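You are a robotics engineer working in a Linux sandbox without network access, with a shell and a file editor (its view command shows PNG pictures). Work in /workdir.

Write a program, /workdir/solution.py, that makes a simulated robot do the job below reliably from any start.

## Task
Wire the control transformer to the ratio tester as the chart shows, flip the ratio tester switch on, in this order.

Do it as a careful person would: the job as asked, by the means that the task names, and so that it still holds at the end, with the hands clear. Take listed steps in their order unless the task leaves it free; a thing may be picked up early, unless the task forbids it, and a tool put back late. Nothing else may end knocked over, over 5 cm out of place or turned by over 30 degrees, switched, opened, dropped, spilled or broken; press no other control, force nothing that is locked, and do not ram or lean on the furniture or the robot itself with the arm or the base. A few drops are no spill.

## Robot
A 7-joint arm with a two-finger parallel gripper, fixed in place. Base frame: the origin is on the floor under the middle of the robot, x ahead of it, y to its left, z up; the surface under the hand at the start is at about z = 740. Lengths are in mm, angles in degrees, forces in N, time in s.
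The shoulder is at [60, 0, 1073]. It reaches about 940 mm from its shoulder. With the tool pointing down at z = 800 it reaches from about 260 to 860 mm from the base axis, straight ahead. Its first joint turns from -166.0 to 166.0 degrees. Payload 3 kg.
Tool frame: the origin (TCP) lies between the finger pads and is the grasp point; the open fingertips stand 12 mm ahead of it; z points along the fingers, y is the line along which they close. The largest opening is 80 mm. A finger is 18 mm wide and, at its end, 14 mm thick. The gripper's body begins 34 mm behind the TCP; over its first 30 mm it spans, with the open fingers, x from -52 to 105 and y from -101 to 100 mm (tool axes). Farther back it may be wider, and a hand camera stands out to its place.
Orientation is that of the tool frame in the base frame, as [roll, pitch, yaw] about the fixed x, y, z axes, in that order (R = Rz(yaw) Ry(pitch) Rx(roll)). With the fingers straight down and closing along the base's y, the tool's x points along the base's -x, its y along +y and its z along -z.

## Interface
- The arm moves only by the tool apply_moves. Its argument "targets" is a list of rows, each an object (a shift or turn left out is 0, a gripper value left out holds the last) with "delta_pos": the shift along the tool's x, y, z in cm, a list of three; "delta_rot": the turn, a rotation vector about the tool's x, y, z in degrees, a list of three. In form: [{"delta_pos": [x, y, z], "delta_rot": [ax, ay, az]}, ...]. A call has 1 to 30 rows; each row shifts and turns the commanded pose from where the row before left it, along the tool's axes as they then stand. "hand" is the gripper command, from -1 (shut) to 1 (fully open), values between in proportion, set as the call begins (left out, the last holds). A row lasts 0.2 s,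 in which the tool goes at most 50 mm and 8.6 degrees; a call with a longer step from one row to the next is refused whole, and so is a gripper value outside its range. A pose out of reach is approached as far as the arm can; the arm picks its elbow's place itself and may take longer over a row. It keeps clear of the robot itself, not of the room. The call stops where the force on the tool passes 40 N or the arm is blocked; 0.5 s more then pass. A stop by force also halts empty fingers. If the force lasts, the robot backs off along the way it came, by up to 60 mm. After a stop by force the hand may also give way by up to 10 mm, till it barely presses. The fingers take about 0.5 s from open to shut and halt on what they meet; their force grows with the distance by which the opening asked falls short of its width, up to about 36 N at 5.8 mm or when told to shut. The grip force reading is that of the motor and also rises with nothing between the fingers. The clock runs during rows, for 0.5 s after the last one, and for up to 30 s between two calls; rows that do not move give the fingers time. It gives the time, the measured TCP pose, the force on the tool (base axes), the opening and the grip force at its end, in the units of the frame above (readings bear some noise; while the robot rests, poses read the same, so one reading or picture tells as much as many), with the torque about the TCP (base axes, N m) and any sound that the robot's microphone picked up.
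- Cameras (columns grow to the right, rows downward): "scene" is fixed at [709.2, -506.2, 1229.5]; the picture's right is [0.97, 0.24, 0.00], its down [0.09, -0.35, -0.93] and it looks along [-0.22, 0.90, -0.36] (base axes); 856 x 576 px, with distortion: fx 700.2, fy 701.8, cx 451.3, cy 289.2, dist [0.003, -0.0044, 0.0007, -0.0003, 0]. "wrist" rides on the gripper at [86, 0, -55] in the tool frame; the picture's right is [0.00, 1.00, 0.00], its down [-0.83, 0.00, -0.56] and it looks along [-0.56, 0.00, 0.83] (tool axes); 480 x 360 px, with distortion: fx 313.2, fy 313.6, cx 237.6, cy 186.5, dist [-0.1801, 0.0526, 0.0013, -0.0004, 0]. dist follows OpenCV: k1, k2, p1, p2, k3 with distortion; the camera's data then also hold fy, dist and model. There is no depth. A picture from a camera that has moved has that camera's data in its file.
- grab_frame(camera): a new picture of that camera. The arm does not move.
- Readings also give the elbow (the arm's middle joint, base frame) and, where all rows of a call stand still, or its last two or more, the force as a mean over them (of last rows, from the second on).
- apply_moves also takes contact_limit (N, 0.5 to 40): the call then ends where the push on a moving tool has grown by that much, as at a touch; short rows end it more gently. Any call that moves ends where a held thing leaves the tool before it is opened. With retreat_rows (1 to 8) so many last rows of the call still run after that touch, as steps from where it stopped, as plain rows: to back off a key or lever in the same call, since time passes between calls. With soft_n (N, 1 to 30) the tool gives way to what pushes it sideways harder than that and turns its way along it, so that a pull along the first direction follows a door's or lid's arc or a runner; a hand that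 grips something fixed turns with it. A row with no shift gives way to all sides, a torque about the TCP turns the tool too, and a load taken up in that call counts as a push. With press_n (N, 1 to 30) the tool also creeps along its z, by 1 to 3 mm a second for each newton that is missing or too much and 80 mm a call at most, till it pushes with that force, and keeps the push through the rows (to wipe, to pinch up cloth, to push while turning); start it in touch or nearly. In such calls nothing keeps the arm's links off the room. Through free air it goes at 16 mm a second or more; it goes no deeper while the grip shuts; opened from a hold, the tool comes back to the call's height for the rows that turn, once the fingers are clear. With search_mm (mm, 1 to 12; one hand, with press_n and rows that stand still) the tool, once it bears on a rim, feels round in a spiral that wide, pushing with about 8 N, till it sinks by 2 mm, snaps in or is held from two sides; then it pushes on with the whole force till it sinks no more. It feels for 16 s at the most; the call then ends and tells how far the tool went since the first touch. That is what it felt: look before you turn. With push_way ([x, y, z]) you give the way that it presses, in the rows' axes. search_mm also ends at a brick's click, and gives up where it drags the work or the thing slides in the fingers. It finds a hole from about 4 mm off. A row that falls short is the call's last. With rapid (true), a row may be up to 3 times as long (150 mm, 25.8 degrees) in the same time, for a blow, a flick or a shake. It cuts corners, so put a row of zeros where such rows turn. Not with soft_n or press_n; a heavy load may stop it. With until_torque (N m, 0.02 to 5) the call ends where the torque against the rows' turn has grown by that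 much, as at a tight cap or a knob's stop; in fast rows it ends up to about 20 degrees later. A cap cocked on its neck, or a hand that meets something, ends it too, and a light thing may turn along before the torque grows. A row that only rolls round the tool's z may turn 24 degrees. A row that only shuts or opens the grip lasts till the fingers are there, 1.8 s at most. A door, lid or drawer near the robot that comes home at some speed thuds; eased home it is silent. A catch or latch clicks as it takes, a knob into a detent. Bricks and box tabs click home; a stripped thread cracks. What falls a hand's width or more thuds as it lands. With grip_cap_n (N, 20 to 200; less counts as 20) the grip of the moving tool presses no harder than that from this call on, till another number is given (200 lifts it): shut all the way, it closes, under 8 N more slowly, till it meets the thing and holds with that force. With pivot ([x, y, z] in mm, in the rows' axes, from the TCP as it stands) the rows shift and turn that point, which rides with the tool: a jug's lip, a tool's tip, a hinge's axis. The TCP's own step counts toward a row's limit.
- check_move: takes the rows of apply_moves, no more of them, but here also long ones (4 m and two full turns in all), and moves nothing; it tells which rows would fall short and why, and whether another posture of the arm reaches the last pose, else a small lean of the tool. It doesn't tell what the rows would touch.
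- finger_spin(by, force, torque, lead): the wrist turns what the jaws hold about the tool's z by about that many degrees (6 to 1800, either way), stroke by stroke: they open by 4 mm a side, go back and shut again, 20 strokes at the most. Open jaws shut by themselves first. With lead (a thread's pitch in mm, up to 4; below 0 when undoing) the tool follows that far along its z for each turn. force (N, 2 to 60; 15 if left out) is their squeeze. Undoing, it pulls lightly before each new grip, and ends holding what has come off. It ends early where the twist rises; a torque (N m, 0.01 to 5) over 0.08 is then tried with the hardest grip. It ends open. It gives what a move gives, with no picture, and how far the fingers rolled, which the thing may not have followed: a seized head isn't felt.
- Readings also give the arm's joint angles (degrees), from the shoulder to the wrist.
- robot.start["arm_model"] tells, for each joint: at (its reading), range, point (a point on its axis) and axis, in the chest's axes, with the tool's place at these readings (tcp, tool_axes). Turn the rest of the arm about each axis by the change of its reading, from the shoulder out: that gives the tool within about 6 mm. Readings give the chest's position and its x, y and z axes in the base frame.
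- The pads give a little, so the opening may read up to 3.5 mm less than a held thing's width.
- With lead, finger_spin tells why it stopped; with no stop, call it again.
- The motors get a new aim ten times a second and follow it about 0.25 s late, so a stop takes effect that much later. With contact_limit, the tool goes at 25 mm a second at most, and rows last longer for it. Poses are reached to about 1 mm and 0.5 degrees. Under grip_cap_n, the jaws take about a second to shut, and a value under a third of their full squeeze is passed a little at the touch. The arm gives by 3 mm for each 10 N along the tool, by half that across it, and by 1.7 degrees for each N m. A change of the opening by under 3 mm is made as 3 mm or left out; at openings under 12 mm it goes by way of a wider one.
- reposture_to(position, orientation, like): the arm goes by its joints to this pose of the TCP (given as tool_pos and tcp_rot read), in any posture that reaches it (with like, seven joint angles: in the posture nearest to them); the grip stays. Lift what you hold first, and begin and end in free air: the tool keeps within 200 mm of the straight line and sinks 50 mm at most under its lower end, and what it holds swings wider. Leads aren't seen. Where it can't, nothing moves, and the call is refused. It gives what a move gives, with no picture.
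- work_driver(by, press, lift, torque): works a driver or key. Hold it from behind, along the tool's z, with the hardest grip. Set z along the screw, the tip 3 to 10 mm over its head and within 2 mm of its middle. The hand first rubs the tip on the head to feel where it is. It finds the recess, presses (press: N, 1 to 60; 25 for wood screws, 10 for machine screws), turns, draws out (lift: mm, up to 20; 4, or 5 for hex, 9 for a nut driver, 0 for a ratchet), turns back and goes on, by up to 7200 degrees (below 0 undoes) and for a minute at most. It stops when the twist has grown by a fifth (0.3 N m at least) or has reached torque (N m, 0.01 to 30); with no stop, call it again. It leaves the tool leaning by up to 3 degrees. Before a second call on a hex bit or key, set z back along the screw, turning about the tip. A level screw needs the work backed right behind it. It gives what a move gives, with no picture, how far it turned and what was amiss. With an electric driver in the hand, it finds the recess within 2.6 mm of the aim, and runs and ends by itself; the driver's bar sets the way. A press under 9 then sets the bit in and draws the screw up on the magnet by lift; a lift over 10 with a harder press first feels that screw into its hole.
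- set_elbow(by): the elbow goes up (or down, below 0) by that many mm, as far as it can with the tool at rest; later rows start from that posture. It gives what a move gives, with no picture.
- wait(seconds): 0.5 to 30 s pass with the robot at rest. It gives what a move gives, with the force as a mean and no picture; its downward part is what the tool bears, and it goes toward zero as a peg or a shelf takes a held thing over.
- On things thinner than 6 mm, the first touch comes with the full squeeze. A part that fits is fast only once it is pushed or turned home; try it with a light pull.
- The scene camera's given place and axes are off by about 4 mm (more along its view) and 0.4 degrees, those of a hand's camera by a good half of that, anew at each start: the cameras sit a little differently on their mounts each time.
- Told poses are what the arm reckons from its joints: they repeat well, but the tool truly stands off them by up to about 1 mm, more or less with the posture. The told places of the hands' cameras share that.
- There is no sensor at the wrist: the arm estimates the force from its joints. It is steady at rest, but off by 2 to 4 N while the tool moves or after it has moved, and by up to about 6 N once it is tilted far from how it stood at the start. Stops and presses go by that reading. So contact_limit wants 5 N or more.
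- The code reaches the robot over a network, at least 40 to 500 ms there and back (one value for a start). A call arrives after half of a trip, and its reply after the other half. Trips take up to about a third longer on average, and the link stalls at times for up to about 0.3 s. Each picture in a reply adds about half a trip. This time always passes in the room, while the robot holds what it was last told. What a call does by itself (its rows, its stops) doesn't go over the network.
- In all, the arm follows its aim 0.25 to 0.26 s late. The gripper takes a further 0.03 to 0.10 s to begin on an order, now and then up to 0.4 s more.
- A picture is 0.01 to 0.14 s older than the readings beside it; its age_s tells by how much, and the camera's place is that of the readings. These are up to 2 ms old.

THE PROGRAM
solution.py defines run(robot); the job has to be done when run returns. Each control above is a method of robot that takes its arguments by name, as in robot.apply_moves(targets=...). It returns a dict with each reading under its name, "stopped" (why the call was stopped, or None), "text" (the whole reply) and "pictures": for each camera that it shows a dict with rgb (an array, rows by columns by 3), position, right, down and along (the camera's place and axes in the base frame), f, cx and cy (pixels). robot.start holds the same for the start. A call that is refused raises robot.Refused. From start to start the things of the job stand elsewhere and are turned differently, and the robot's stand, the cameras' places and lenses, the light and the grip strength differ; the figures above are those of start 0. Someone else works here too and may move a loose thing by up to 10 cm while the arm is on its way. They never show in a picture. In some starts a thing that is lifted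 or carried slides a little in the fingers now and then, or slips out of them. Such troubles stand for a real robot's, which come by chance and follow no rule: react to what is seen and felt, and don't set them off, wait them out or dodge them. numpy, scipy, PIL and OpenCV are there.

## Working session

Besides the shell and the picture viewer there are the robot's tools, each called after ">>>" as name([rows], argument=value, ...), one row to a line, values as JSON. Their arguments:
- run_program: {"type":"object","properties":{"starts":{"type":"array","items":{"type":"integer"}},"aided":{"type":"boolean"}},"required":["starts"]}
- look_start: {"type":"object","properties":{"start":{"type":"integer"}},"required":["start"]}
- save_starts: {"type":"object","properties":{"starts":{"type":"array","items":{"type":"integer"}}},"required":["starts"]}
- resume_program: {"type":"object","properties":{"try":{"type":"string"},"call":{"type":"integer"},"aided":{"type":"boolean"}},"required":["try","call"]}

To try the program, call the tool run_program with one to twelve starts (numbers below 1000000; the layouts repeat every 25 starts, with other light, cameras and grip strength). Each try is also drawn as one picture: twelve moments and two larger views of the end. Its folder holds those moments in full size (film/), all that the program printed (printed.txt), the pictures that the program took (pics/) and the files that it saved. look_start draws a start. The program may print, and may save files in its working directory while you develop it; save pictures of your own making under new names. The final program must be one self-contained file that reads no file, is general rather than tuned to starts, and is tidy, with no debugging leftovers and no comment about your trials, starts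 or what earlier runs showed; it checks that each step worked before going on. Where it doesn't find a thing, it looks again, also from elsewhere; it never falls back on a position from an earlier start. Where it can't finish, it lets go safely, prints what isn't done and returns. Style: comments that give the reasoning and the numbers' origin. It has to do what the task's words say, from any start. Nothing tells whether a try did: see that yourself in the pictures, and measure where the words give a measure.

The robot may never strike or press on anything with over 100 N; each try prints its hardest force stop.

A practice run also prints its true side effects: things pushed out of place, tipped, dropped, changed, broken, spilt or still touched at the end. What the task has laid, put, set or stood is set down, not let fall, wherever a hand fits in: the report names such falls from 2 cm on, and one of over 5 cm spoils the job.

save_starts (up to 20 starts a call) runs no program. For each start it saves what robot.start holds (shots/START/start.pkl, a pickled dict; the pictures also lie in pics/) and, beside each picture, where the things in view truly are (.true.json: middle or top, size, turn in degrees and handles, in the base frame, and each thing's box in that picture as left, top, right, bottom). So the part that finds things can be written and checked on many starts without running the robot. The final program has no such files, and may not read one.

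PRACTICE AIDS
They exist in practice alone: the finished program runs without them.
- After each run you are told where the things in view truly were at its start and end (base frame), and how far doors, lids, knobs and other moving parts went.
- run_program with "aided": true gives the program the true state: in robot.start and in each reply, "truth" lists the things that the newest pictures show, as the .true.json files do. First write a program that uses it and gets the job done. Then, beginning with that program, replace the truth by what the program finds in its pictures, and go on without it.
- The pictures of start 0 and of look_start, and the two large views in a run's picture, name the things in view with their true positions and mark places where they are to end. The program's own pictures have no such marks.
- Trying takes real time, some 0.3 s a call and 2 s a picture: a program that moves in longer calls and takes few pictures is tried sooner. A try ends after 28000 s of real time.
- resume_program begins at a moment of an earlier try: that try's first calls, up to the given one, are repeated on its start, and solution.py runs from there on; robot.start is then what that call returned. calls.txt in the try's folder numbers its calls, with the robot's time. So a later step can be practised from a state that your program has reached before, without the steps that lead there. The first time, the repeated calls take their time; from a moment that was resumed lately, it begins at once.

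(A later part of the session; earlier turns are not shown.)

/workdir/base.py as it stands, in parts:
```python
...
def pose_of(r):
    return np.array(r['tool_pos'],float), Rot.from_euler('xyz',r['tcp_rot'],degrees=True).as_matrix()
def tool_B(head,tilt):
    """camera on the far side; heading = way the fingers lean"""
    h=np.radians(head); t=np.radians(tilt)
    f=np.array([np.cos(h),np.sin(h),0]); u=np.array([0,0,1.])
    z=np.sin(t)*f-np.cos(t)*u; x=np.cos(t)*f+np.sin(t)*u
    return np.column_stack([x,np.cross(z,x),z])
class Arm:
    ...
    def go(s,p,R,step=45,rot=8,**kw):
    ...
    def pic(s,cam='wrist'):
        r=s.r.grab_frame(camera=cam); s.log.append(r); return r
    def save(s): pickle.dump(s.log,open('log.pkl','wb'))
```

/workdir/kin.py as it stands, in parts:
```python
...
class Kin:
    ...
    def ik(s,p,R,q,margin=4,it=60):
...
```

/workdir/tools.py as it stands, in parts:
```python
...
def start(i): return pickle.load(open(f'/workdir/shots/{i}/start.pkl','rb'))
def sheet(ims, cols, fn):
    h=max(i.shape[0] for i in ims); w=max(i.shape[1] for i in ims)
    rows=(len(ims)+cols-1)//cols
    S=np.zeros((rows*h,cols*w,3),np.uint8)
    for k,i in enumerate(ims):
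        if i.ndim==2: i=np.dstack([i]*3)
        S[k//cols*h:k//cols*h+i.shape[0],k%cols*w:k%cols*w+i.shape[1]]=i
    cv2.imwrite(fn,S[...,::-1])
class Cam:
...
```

```bash
cd /workdir; cat runs/005*/printed.txt | cut -c1-220
```

```text
[ -58.99966983   25.06226346   23.79695523  147.8942892   -35.47259631
  -11.88724002 -186.83318925]
rep [ 510.  -190.5  865.5] -> [510.1, -190.5, 865.7] [179.9, -25.1, 4.1] [-84.9, 21.6, 48.2, 148.4, -48.1, -2.2, -177.1] None 5.7
go [ 510.  -190.5  815.5] -> [510.1, -190.8, 815.2] [180.0, -25.2, 4.0] [-56.2, 25.3, 18.7, 145.6, -49.7, -12.4, -173.9] None [1.9, -0.2, 0.6] 6.7 []
go [ 510.  -190.5  760.5] -> [510.0, -189.3, 760.5] [-180.0, -24.8, 3.8] [-43.1, 33.7, 8.1, 144.0, -35.4, -20.1, -185.3] None [0.0, 1.8, 1.2] 7.7 []
go [ 510.  -190.5  755.5] -> [508.7, -191.1, 755.6] [179.9, -24.7, 4.3] [-42.9, 34.6, 7.6, 143.6, -35.8, -20.4, -185.6] None [0.9, 1.8, 1.8] 8.4 []
rel [0 0 0] [508.7, -191.2, 755.6] [179.9, -24.7, 4.3] F [0.9, 1.9, 1.8] [-0.05, 0.41, 0.05] w 28.3 0.1 [] 
rel [0 0 0] [508.7, -191.2, 755.6] [179.9, -24.7, 4.3] F [0.9, 1.9, 1.9] [-0.05, 0.4, 0.05] w 28.3 0.0 [] 
rel [0 0 0] [508.7, -191.2, 755.6] [179.9, -24.7, 4.3] F [1.0, 1.7, 1.8] [-0.02, 0.41, 0.06] w 28.3 0.0 [] 
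[([517.0, -190.0, 746.0], -86.0, 90), ([520.0, -240.0, 746.0], -86.0, 90)]
rel [0 0 0] [508.6, -191.3, 755.7] [-179.8, -25.1, 4.1] F [1.0, 1.6, 1.9] [-0.2, 0.16, 0.13] w 12.2 32.7 [] 
[([517.0, -191.0, 747.0], -86.0, 90), ([520.0, -240.0, 746.0], -86.0, 90)]
rel [ 0  0 50] [509.2, -191.2, 805.6] [-179.9, -25.0, 4.1] F [1.0, -0.1, 1.2] [0.13, 0.27, 0.2] w 12.2 32.7 [] 
[([517.0, -190.0, 796.0], -86.0, 90), ([520.0, -240.0, 746.0], -86.0, 90)]
go [ 470. -100.  850.] -> [470.4, -99.7, 849.9] [179.9, -24.8, 0.2] [-34.1, 9.7, 9.9, 162.8, -29.5, -17.3, -174.8] None [1.4, 1.0, -1.3] 15.1 []
[([478.0, -99.0, 841.0], -90.0, 90), ([520.0, -240.0, 746.0], -89.0, 90)]
go [470. 285. 850.] -> [472.1, 284.1, 851.5] [-179.7, -25.1, -0.4] [101.4, 30.9, -51.6, 143.4, 58.2, 3.4, -180.3] None [1.5, -0.8, 1.6] 17.9 []
[([479.0, 285.0, 842.0], -90.0, 90), ([469.0, -6.0, 746.0], -146.0, 90)]
go [490. 285. 799.] -> [489.1, 285.6, 798.3] [180.0, -25.0, 0.2] [77.4, 34.1, -28.3, 137.2, 61.3, -5.6, -186.6] None [1.3, 0.0, 0.6] 19.0 []
[([497.0, 285.0, 789.0], -90.0, 90), ([469.0, -6.0, 746.0], -146.0, 90)]
go [520. 285. 799.] -> [520.1, 284.7, 798.5] [180.0, -24.9, 0.2] [75.0, 36.2, -29.8, 133.4, 58.4, -2.9, -186.2] None [0.6, -0.1, 0.4] 19.9 []
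[([528.0, 284.0, 789.0], -90.0, 90), ([469.0, -6.0, 746.0], -146.0, 90)]
go [550. 285. 799.] -> [550.0, 285.0, 799.2] [180.0, -25.0, -0.3] [73.6, 38.7, -31.8, 129.3, 55.7, 0.1, -184.7] None [0.7, 1.0, 0.5] 20.8 []
go [550. 285. 799.] -> [549.8, 284.8, 799.1] [180.0, -25.0, -0.3] [73.6, 38.7, -31.7, 129.3, 55.7, 0.1, -184.7] None [0.9, 1.1, 0.0] 21.6 []
[([558.0, 284.0, 790.0], -90.0, 90), ([469.0, -6.0, 746.0], -146.0, 90)]
rel [0 0 0] [549.8, 284.8, 799.0] [180.0, -25.0, -0.3] F [1.1, 0.9, -0.1] [-0.04, 0.21, 0.15] w 12.2 33.1 [] 
rel [0 0 0] [549.8, 284.8, 799.0] [180.0, -25.0, -0.3] F [0.8, 0.8, 0.1] [-0.03, 0.19, 0.15] w 12.2 33.5 [] 
rel [0.  0.3 0. ] [549.8, 284.8, 799.0] [180.0, -25.0, -0.3] F [1.1, 0.9, 0.0] [-0.04, 0.21, 0.15] w 12.2 33.4 [] 
rel [0.  0.3 0. ] [550.5, 285.5, 798.8] [179.6, -25.2, 0.3] F [0.4, 0.6, 0.0] [-0.13, 0.1, 0.2] w 12.2 33.1 [] 
rel [0.  0.3 0. ] [550.5, 285.5, 798.9] [179.8, -25.2, 0.1] F [0.7, 0.6, 0.0] [-0.02, 0.14, 0.11] w 12.2 33.0 [] 
rel [0.  0.3 0. ] [549.7, 286.4, 798.9] [179.7, -25.2, 0.1] F [0.9, 0.1, -0.1] [0.06, 0.1, 0.25] w 12.2 33.2 [] 
rel [ 0.  -0.3  0. ] [549.8, 286.4, 799.0] [179.8, -25.2, 0.1] F [0.8, 0.0, -0.1] [0.07, 0.09, 0.25] w 12.2 33.0 [] 
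rel [ 0.  -0.3  0. ] [550.7, 285.5, 799.2] [179.8, -25.2, 0.1] F [0.9, 0.0, 0.1] [0.11, 0.11, 0.19] w 12.2 33.1 [] 
rel [ 0.  -0.3  0. ] [549.9, 284.7, 799.0] [179.8, -25.2, 0.1] F [1.1, 0.1, 0.2] [0.06, 0.14, 0.18] w 12.2 33.4 [] 
rel [ 0.  -0.3  0. ] [549.9, 284.8, 798.8] [179.7, -25.2, 0.1] F [1.1, 0.0, -0.1] [0.07, 0.12, 0.19] w 12.2 32.8 [] 
rel [0.  0.  0.3] [549.9, 284.8, 798.9] [179.7, -25.2, 0.1] F [1.1, 0.3, 0.3] [0.04, 0.14, 0.18] w 12.2 33.0 [] 
rel [0.  0.  0.3] [549.8, 285.0, 800.1] [179.8, -25.2, 0.1] F [1.2, 0.3, 0.0] [0.06, 0.1, 0.18] w 12.2 32.4 [] 
rel [0.  0.  0.3] [549.9, 284.9, 799.5] [179.8, -25.2, 0.1] F [1.5, 0.2, 0.0] [0.08, 0.08, 0.16] w 12.2 33.0 [] 
rel [ 0.   0.  -0.3] [549.9, 284.9, 799.4] [179.8, -25.2, 0.1] F [1.3, 0.2, 0.1] [0.07, 0.07, 0.16] w 12.2 33.3 [] 
rel [ 0.   0.  -0.3] [549.9, 284.9, 799.4] [179.7, -25.2, 0.1] F [1.3, 0.3, -0.1] [0.06, 0.06, 0.15] w 12.2 32.8 [] 
rel [ 0.   0.  -0.3] [549.9, 284.9, 799.4] [179.7, -25.2, 0.1] F [1.4, 0.2, 0.0] [0.08, 0.07, 0.16] w 12.2 32.6 [] 
rel [2 0 0] [552.3, 284.6, 798.3] [179.7, -25.2, 0.1] F [0.9, 0.9, 0.2] [-0.02, 0.07, 0.36] w 12.2 32.7 [] 
rel [2 0 0] [553.8, 284.6, 798.2] [179.8, -25.2, 0.1] F [1.8, 1.2, -0.1] [-0.03, 0.15, 0.17] w 12.2 33.0 [] 
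rel [2 0 0] [555.7, 285.0, 798.4] [179.7, -25.2, 0.1] F [1.2, 1.2, 0.3] [-0.14, 0.14, 0.02] w 12.2 33.0 [] 
rel [2 0 0] [557.6, 285.1, 798.9] [179.8, -25.2, 0.2] F [-0.8, 1.6, 1.7] [-0.11, 0.11, -0.01] w 12.2 32.8 [] 
[([566.0, 285.0, 790.0], -90.0, 90), ([469.0, -6.0, 746.0], -146.0, 90)]
rel [2 0 0] [558.9, 285.3, 798.8] [179.8, -25.1, 0.2] F [-3.8, 2.0, 1.7] [-0.2, 0.04, 0.02] w 12.2 33.4 [] 
rel [2 0 0] [560.5, 285.2, 799.0] [179.7, -25.1, 0.2] F [-3.3, 2.0, 1.4] [-0.11, 0.02, 0.28] w 12.2 32.8 [] 
rel [2 0 0] [562.4, 285.1, 799.0] [179.7, -25.0, 0.3] F [-4.5, 3.0, 1.7] [-0.21, 0.16, 0.26] w 12.2 32.5 [] 
rel [2 0 0] [562.9, 285.2, 799.0] [179.7, -25.0, 0.2] F [-7.1, 1.5, 1.8] [-0.24, 0.28, 0.13] w 12.2 33.1 [] 
[([571.0, 285.0, 790.0], -90.0, 90), ([469.0, -6.0, 746.0], -146.0, 90)]
rel [2 0 0] [563.9, 285.0, 798.9] [179.7, -24.9, 0.3] F [-10.6, 0.9, 2.3] [-0.21, 0.17, 0.13] w 12.2 33.3 [] 
rel [2 0 0] [564.8, 285.3, 799.2] [179.7, -24.8, 0.2] F [-14.2, 0.1, 3.1] [-0.22, 0.17, 0.16] w 12.2 33.0 [] 
rel [2 0 0] [567.3, 285.1, 799.3] [179.7, -24.8, 0.2] F [-11.5, 0.1, 2.2] [-0.24, 0.17, 0.17] w 12.2 33.0 [] 
rel [2 0 0] [569.0, 285.2, 799.1] [179.7, -24.8, 0.1] F [-13.8, -0.8, 2.6] [-0.04, 0.06, 0.12] w 12.2 33.0 ['heard'] heard: snap
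[([577.0, 285.0, 790.0], -90.0, 90), ([469.0, -6.0, 746.0], -146.0, 90)]
rel [2 0 0] [569.1, 285.2, 799.1] [179.7, -24.8, 0.1] F [-20.0, -1.8, 4.1] [-0.04, 0.01, 0.09] w 12.2 33.3 [] 
rel [2 0 0] [569.1, 285.3, 799.1] [179.7, -24.7, 0.2] F [-23.6, -2.3, 4.5] [-0.03, 0.0, 0.11] w 12.2 32.4 [] 
[([577.0, 285.0, 790.0], -90.0, 90), ([469.0, -6.0, 746.0], -146.0, 90)]
rel [0 0 0] [569.0, 285.3, 799.1] [179.7, -24.7, 0.2] F [0.6, 0.8, 0.5] [-0.02, 0.01, 0.18] w 20.3 0.1 [] 
[([577.0, 285.0, 790.0], -90.0, 90), ([469.0, -6.0, 746.0], -146.0, 90)]
rel [-20   0  50] [557.0, 284.3, 848.6] [-180.0, -25.0, 0.0] F [0.8, -0.3, 0.1] [0.06, 0.11, 0.04] w 20.3 0.1 [] 
[([577.0, 285.0, 790.0], -90.0, 90), ([469.0, -6.0, 746.0], -146.0, 90)]
```

```bash
cd /workdir; cat > t3.py <<'E'
from tools import *; from base import *
L=pickle.load(open('runs/005_start3/log.pkl','rb'))
S=[Cam(r['pictures']['scene']) for r in L if 'scene' in r['pictures']]
W=[Cam(r['pictures']['wrist']) for r in L if 'wrist' in r['pictures']]
print(len(W))
sheet([W[k].rgb for k in (0,1,2,4,5,6,7,8,11,12,13)]+[S[1].rgb[200:560,200:680]],4,'v/b.png')
E
python3 t3.py
```

```text
14
```

View /workdir/v/b.png

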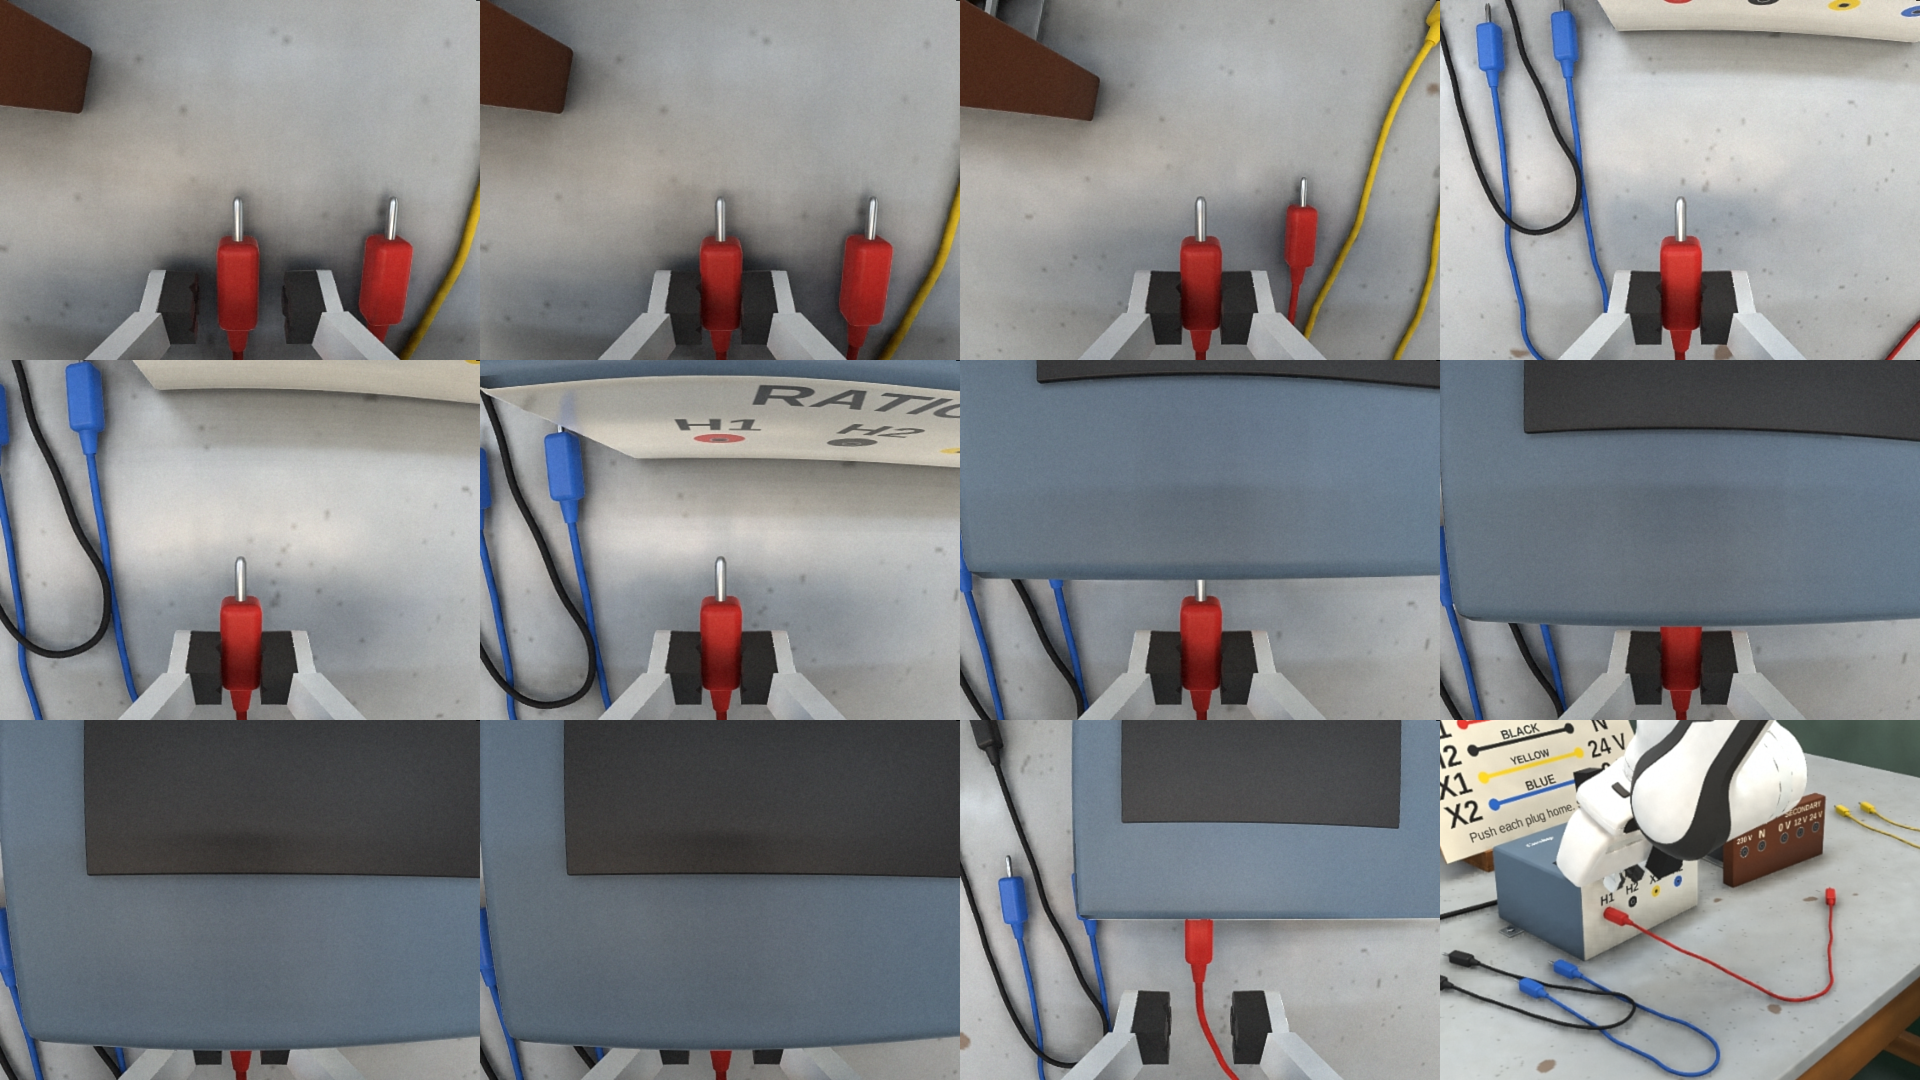

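```bash
cd /workdir; sed -n 18,30p runs/005*/calls.txt; cat base.py kin.py > solution.py; cat >> solution.py <<'E'
def run(robot):
    A=Arm(robot); P=np.array
    def show(tag):
        r=A.last; print(tag,r['tool_pos'],r['tcp_rot'],'F',r['ft_force'],'w',r['width'],r.get('heard'),(r['stopped'] or '')[:30])
    def rel(d,n=1,**kw):
        _,R=pose_of(A.last)
        A.last=robot.apply_moves(targets=[dict(delta_pos=list(R.T@P(d,float)/10/n))]*n,**kw); show('rel %s'%(np.round(d,1),))
    def truth():
        r=A.pic(); print([(t['centre'],t['yaw'],t['tilt']) for t in r['truth'] if t['name']=='red plug'])
    R=tool_B(0,25)
    rel([0,0,0])
    for dy,dz in [(4,0),(3,0),(2.5,0),(2,0),(1.5,0),(-3,0),(-2.5,0),(-2,0),(-1.5,0),(0,3),(0,2.5),(0,2),(0,1.5),(0,-3),(0,-2.5),(0,-2),(0,-1.5)]:
        print('--',dy,dz)
        p=P([550,285+dy,799+dz]); A.go(p,R)
        rel([11,0,0],6,contact_limit=7)
        rel([-12,0,0],2)
    truth()
    R=Rot.from_euler('x',-30,degrees=True).as_matrix()@R
    c=P([550,285,790.])+Rot.from_euler('x',-30,degrees=True).apply([0,0,9])
    A.go(c,R); A.go(c,R); truth()
    rel([30,0,0],10,contact_limit=28); truth()
    rel([0,0,0],3,hand=-0.5); truth(); A.pic('scene')
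    A.save()
E
```

```text
18 19.1 s grab_frame
19 19.9 s apply_moves
20 20.0 s grab_frame
21 20.8 s apply_moves
22 21.6 s apply_moves
23 21.7 s grab_frame
24 22.5 s apply_moves
25 23.3 s apply_moves
26 24.1 s apply_moves
27 24.9 s apply_moves
28 25.7 s apply_moves
29 26.5 s apply_moves
30 27.3 s apply_moves
```

>>> resume_program(try="runs/005_start3", call=22, aided=true)

```text
start 3: the program ran to its end; ended at 92 s after 61 calls; force stops 0; side effects: none; picture: runs/006_start3/film.png
truly, at the start (base frame, mm): red test lead middle [383.0, -224.0, 742.0]; red plug middle [517.0, -190.0, 746.0], turned -86.0 degrees; red plug middle [520.0, -240.0, 746.0], turned -86.0 degrees; black test lead middle [558.0, 402.0, 744.0]; black plug middle [677.0, 467.0, 746.0], turned -74.0 degrees; black plug middle [697.0, 420.0, 746.0], turned -73.0 degrees; yellow test lead middle [502.0, -294.0, 742.0]; yellow plug middle [643.0, -310.0, 746.0], turned -118.0 degrees; yellow plug middle [619.0, -354.0, 746.0], turned -118.0 degrees; blue test lead middle [452.0, 372.0, 742.0]; blue plug middle [586.0, 404.0, 746.0], turned -87.0 degrees; blue plug middle [589.0, 354.0, 746.0], turned -85.0 degrees; ratio tester switch middle [630.0, 170.0, 862.0], turned to -25.0 degrees (shut -25.0, open 25.0)
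truly, at the end (base frame, mm): red test lead middle [422.0, 182.0, 753.0]; red plug middle [469.0, -5.0, 746.0], turned -148.0 degrees; black test lead middle [558.0, 402.0, 744.0]; black plug middle [677.0, 467.0, 746.0], turned -74.0 degrees; black plug middle [697.0, 420.0, 746.0], turned -73.0 degrees; yellow test lead middle [502.0, -294.0, 742.0]; yellow plug middle [619.0, -354.0, 746.0], turned -118.0 degrees; blue test lead middle [452.0, 372.0, 742.0]; blue plug middle [586.0, 404.0, 746.0], turned -87.0 degrees; blue plug middle [589.0, 354.0, 746.0], turned -85.0 degrees; control transformer middle [652.0, -51.0, 802.0], turned -97.0 degrees
truly, parts that move: ratio tester switch turns from -25 (shut) to 25 (open) degrees: -25 at the start, -25 to -25 on the way, -25 at the end
7, 36.8, -29.0, 131.4, 43.2, -2.5, -175.5] None [0.9, 1.6, 2.7] 66.3 []
rel [11  0  0] [559.9, 285.1, 798.9] [179.7, -24.9, 0.5] F [-5.1, -0.5, 1.4] w 12.2 None 
rel [-12   0   0] [548.9, 286.1, 799.5] [179.8, -25.2, 0.4] F [0.6, 0.5, 1.6] w 12.2 None 
-- 0 -3
go [550 285 796] -> [550.6, 284.1, 797.1] [-179.8, -24.9, -0.3] [68.3, 36.8, -27.9, 131.2, 42.5, -2.7, -174.7] None [1.7, -0.2, 1.8] 71.3 []
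rel [11  0  0] [555.4, 284.1, 796.4] [-179.8, -24.9, -0.3] F [1.8, 0.5, 1.6] w 12.2 None stopped in row 5: the force on
rel [-12   0   0] [543.7, 284.0, 796.5] [-179.8, -24.9, -0.3] F [2.4, 0.4, 1.8] w 12.2 None 
-- 0 -2.5
go [550.  285.  796.5] -> [549.9, 284.5, 796.8] [-179.8, -24.9, -0.3] [68.3, 36.7, -27.9, 131.4, 41.5, -2.8, -173.8] None [1.3, 0.5, 1.6] 74.7 []
rel [11  0  0] [555.5, 285.6, 796.9] [-179.8, -24.9, -0.3] F [2.2, 1.0, 1.2] w 12.2 None stopped in row 5: the force on
rel [-12   0   0] [543.5, 284.3, 796.1] [-179.8, -24.9, -0.3] F [2.5, 1.3, 0.9] w 12.2 None 
-- 0 -2
go [550 285 797] -> [549.7, 285.5, 797.4] [179.8, -25.2, 0.4] [68.8, 36.8, -28.3, 131.6, 40.5, -3.0, -173.1] None [2.2, 0.9, 0.8] 78.0 []
rel [11  0  0] [556.7, 285.5, 797.8] [179.8, -25.2, 0.4] F [1.3, 0.0, 1.0] w 12.2 None stopped in row 6: the force on
rel [-12   0   0] [544.8, 285.4, 797.8] [179.8, -25.2, 0.4] F [2.4, -0.2, 1.0] w 12.2 None 
-- 0 -1.5
go [550.  285.  797.5] -> [550.5, 285.3, 797.2] [-179.9, -24.9, 0.0] [68.2, 36.6, -28.1, 131.5, 39.7, -2.8, -172.3] None [2.4, -0.7, 0.8] 81.5 []
rel [11  0  0] [556.3, 285.2, 797.3] [-180.0, -25.0, 0.0] F [2.2, 0.4, 1.3] w 12.2 None stopped in row 5: the force on
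rel [-12   0   0] [543.6, 285.3, 797.0] [180.0, -24.9, 0.0] F [2.9, -0.3, 1.4] w 12.2 None 
[([551.0, 285.0, 788.0], -90.0, 91), ([469.0, -5.0, 746.0], -148.0, 90)]
go [550.  289.5 797.8] -> [550.8, 288.4, 797.7] [147.2, -21.5, 13.2] [100.1, 62.0, -58.6, 122.4, 25.8, 28.0, -154.0] None [2.0, -0.6, 0.9] 85.7 []
go [550.  289.5 797.8] -> [549.4, 290.6, 798.1] [147.8, -21.2, 13.0] [100.0, 61.4, -58.4, 122.4, 25.8, 28.1, -154.2] None [1.8, -0.1, 1.2] 86.5 []
[([557.0, 286.0, 790.0], -90.0, 91), ([469.0, -5.0, 746.0], -148.0, 90)]
rel [30  0  0] [569.5, 289.8, 798.0] [147.9, -20.7, 12.5] F [-1.9, -1.9, 2.0] w 12.2 snap stopped in row 10: the force o
[([577.0, 285.0, 790.0], -90.0, 90), ([469.0, -5.0, 746.0], -148.0, 90)]
rel [0 0 0] [569.5, 289.8, 798.0] [147.9, -20.7, 12.4] F [1.8, 0.1, 0.6] w 20.3 None 
[([577.0, 285.0, 790.0], -90.0, 90), ([469.0, -5.0, 746.0], -148.0, 90)]
```

```bash
cd /workdir; cat runs/006*/printed.txt | grep -v -e '-12' | cut -c1-150 | sed 's/\] \[[^]]*\] \[[^]]*\] None/]/'
```

```text
rel [0 0 0] [549.9, 284.8, 799.2] [180.0, -25.0, -0.3] F [1.0, 0.8, -0.1] w 12.2 None 
-- 4 0
go [550 289 799] -> [549.7, 288.8, 799.0] [1.1, 0.5, -0.1] 23.1 []
rel [11  0  0] [555.0, 289.3, 798.7] [180.0, -25.0, 0.1] F [1.4, 0.6, 0.2] w 12.2 None stopped in row 5: the force on
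-- 3 0
go [550 288 799] -> [549.9, 288.0, 798.5] [2.3, -0.3, 0.6] 26.5 []
rel [11  0  0] [555.0, 287.9, 798.3] [180.0, -25.0, 0.2] F [2.2, -0.1, 1.1] w 12.2 None stopped in row 5: the force on
-- 2.5 0
go [550.  287.5 799. ] -> [550.0, 288.2, 799.1] [1.3, 0.5, 0.4] 29.9 []
rel [11  0  0] [555.2, 287.1, 798.6] [180.0, -25.0, 0.1] F [1.4, -0.2, -0.3] w 12.2 None stopped in row 5: the force on
-- 2 0
go [550 287 799] -> [549.7, 287.0, 798.5] [2.5, 1.4, -1.2] 33.8 []
rel [11  0  0] [556.1, 286.5, 798.6] [179.8, -25.2, -0.1] F [1.2, 0.2, 0.4] w 12.2 None stopped in row 6: the force on
-- 1.5 0
go [550.  286.5 799. ] -> [550.1, 287.0, 798.8] [2.0, 0.2, 0.4] 37.5 []
rel [11  0  0] [559.7, 285.4, 799.1] [179.8, -25.1, -0.1] F [0.0, 0.9, 0.6] w 12.2 None stopped in row 6: the force on
-- -3 0
go [550 282 799] -> [549.8, 282.5, 799.9] [1.3, -0.2, 0.3] 41.4 []
rel [11  0  0] [555.1, 282.4, 799.3] [-179.8, -24.8, 0.2] F [0.1, -0.5, 0.9] w 12.2 None stopped in row 5: the force on
-- -2.5 0
go [550.  282.5 799. ] -> [549.7, 281.9, 799.2] [0.8, -0.5, 0.6] 44.9 []
rel [11  0  0] [555.1, 283.1, 798.7] [179.8, -25.1, -0.1] F [1.0, -0.4, -0.3] w 12.2 None stopped in row 6: the force on
-- -2 0
go [550 283 799] -> [549.6, 283.4, 798.7] [0.4, -0.9, 0.7] 48.4 []
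rel [11  0  0] [556.2, 283.6, 798.2] [-179.7, -24.9, 0.3] F [-0.6, 1.1, 2.7] w 12.2 None stopped in row 6: the force on
-- -1.5 0
go [550.  283.5 799. ] -> [549.8, 283.5, 798.3] [-0.6, 1.1, 1.0] 52.1 []
rel [11  0  0] [559.6, 285.3, 798.5] [179.8, -25.0, 0.1] F [-6.2, 1.2, 0.6] w 12.2 None 
-- 0 3
go [550 285 802] -> [549.4, 284.9, 802.1] [-0.5, 0.3, 0.8] 55.6 []
rel [11  0  0] [555.3, 285.1, 801.9] [-179.8, -24.8, -0.3] F [0.1, 0.2, 0.3] w 12.2 None stopped in row 6: the force on
-- 0 2.5
go [550.  285.  801.5] -> [549.3, 285.9, 802.0] [0.6, 0.0, 1.4] 59.0 []
rel [11  0  0] [555.3, 285.7, 801.8] [179.8, -25.2, 0.4] F [-0.3, 0.1, 1.3] w 12.2 None stopped in row 6: the force on
-- 0 2
go [550 285 801] -> [548.8, 285.6, 800.6] [0.8, 0.3, 0.3] 62.6 []
rel [11  0  0] [557.2, 285.3, 799.2] [-179.8, -24.7, -0.3] F [-0.1, 1.1, -1.2] w 12.2 None stopped in row 6: the force on
-- 0 1.5
go [550.  285.  800.5] -> [550.1, 284.5, 799.9] [0.9, 1.6, 2.7] 66.3 []
rel [11  0  0] [559.9, 285.1, 798.9] [179.7, -24.9, 0.5] F [-5.1, -0.5, 1.4] w 12.2 None 
-- 0 -3
go [550 285 796] -> [550.6, 284.1, 797.1] [1.7, -0.2, 1.8] 71.3 []
rel [11  0  0] [555.4, 284.1, 796.4] [-179.8, -24.9, -0.3] F [1.8, 0.5, 1.6] w 12.2 None stopped in row 5: the force on
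-- 0 -2.5
go [550.  285.  796.5] -> [549.9, 284.5, 796.8] [1.3, 0.5, 1.6] 74.7 []
rel [11  0  0] [555.5, 285.6, 796.9] [-179.8, -24.9, -0.3] F [2.2, 1.0, 1.2] w 12.2 None stopped in row 5: the force on
-- 0 -2
go [550 285 797] -> [549.7, 285.5, 797.4] [2.2, 0.9, 0.8] 78.0 []
rel [11  0  0] [556.7, 285.5, 797.8] [179.8, -25.2, 0.4] F [1.3, 0.0, 1.0] w 12.2 None stopped in row 6: the force on
-- 0 -1.5
go [550.  285.  797.5] -> [550.5, 285.3, 797.2] [2.4, -0.7, 0.8] 81.5 []
rel [11  0  0] [556.3, 285.2, 797.3] [-180.0, -25.0, 0.0] F [2.2, 0.4, 1.3] w 12.2 None stopped in row 5: the force on
[([551.0, 285.0, 788.0], -90.0, 91), ([469.0, -5.0, 746.0], -148.0, 90)]
go [550.  289.5 797.8] -> [550.8, 288.4, 797.7] [2.0, -0.6, 0.9] 85.7 []
go [550.  289.5 797.8] -> [549.4, 290.6, 798.1] [1.8, -0.1, 1.2] 86.5 []
[([557.0, 286.0, 790.0], -90.0, 91), ([469.0, -5.0, 746.0], -148.0, 90)]
rel [30  0  0] [569.5, 289.8, 798.0] [147.9, -20.7, 12.5] F [-1.9, -1.9, 2.0] w 12.2 snap stopped in row 10: the force o
[([577.0, 285.0, 790.0], -90.0, 90), ([469.0, -5.0, 746.0], -148.0, 90)]
rel [0 0 0] [569.5, 289.8, 798.0] [147.9, -20.7, 12.4] F [1.8, 0.1, 0.6] w 20.3 None 
[([577.0, 285.0, 790.0], -90.0, 90), ([469.0, -5.0, 746.0], -148.0, 90)]
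```

```bash
cd /workdir; cat base.py kin.py > solution.py; cat >> solution.py <<'E'
import io,contextlib
def run(robot):
    A=Arm(robot); P=np.array; K=Kin(robot.start)
    T=robot.start['truth']
    sw=[t for t in T if 'switch' in t['name']][0]
    h=np.arctan2(sw['axis'][1],sw['axis'][0])-np.pi/2; f=P([np.cos(h),np.sin(h),0]); l=P([-f[1],f[0],0]); h=np.degrees(h)
    o=P(sw['pivot'])-50*f+55*l; o[2]=0
    def pic(tag):
        r=A.pic(); r['tag']=tag; r['state']={k:v for k,v in A.last.items() if k not in('pictures','truth')}
    def rad(p): return np.degrees(np.arctan2(p[1],p[0]-60))
    def seed(p,hd): return [rad(p),20,0,120,0,20,np.clip(rad(p)-hd-180,-200,110)]
    def rep(p,hd,t):
        R=tool_B(hd,t); q=K.ik(p,R,seed(p,hd))
        if q is None: print('no ik'); return False
        try: A.rep(p,R,like=q)
        except robot.Refused as e: print('refused',e); return False
        return True
    with contextlib.redirect_stdout(io.StringIO()) as out:
        a=np.radians(25)
        A.go(P([60+330*np.cos(a),330*np.sin(a),1100]),tool_B(205,0)); pic('sweep')
        A.go(o-104*f-120*l+P([0,0,1015]),tool_B(h+180,0)); pic('both')
        A.go(o-60*f+P([0,0,930]),tool_B(h+180,0)); pic('tester')
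        for side,(ff,ll) in dict(right=(-60,-480),mid=(-130,-120),left=(-60,260)).items():
            p=o+ff*f+ll*l+P([0,0,1010]); 
            if rep(p,rad(p)-10,30): pic(side)
        pl=[t for t in T if t['name']=='black plug'][0]; hd=pl['yaw']+90; p=P(pl['centre'])+P([0,0,80])
        if rep(p+P([0,0,60]),hd,25):
            A.go(p,tool_B(hd,25),hand=-.2); pic('hover'); A.go(p+P([0,0,100]),tool_B(hd,25))
        p=o-100*f+P([0,0,940])
        if rep(p,h,25):
            A.go(o-75*f+20*l+P([0,0,799]),tool_B(h,25)); pic('H2')
    A.save()
    print([l for l in out.getvalue().split('\n') if 'no ik' in l or 'refused' in l or 'stopped' in l])
E
```

```text
(no output)
```

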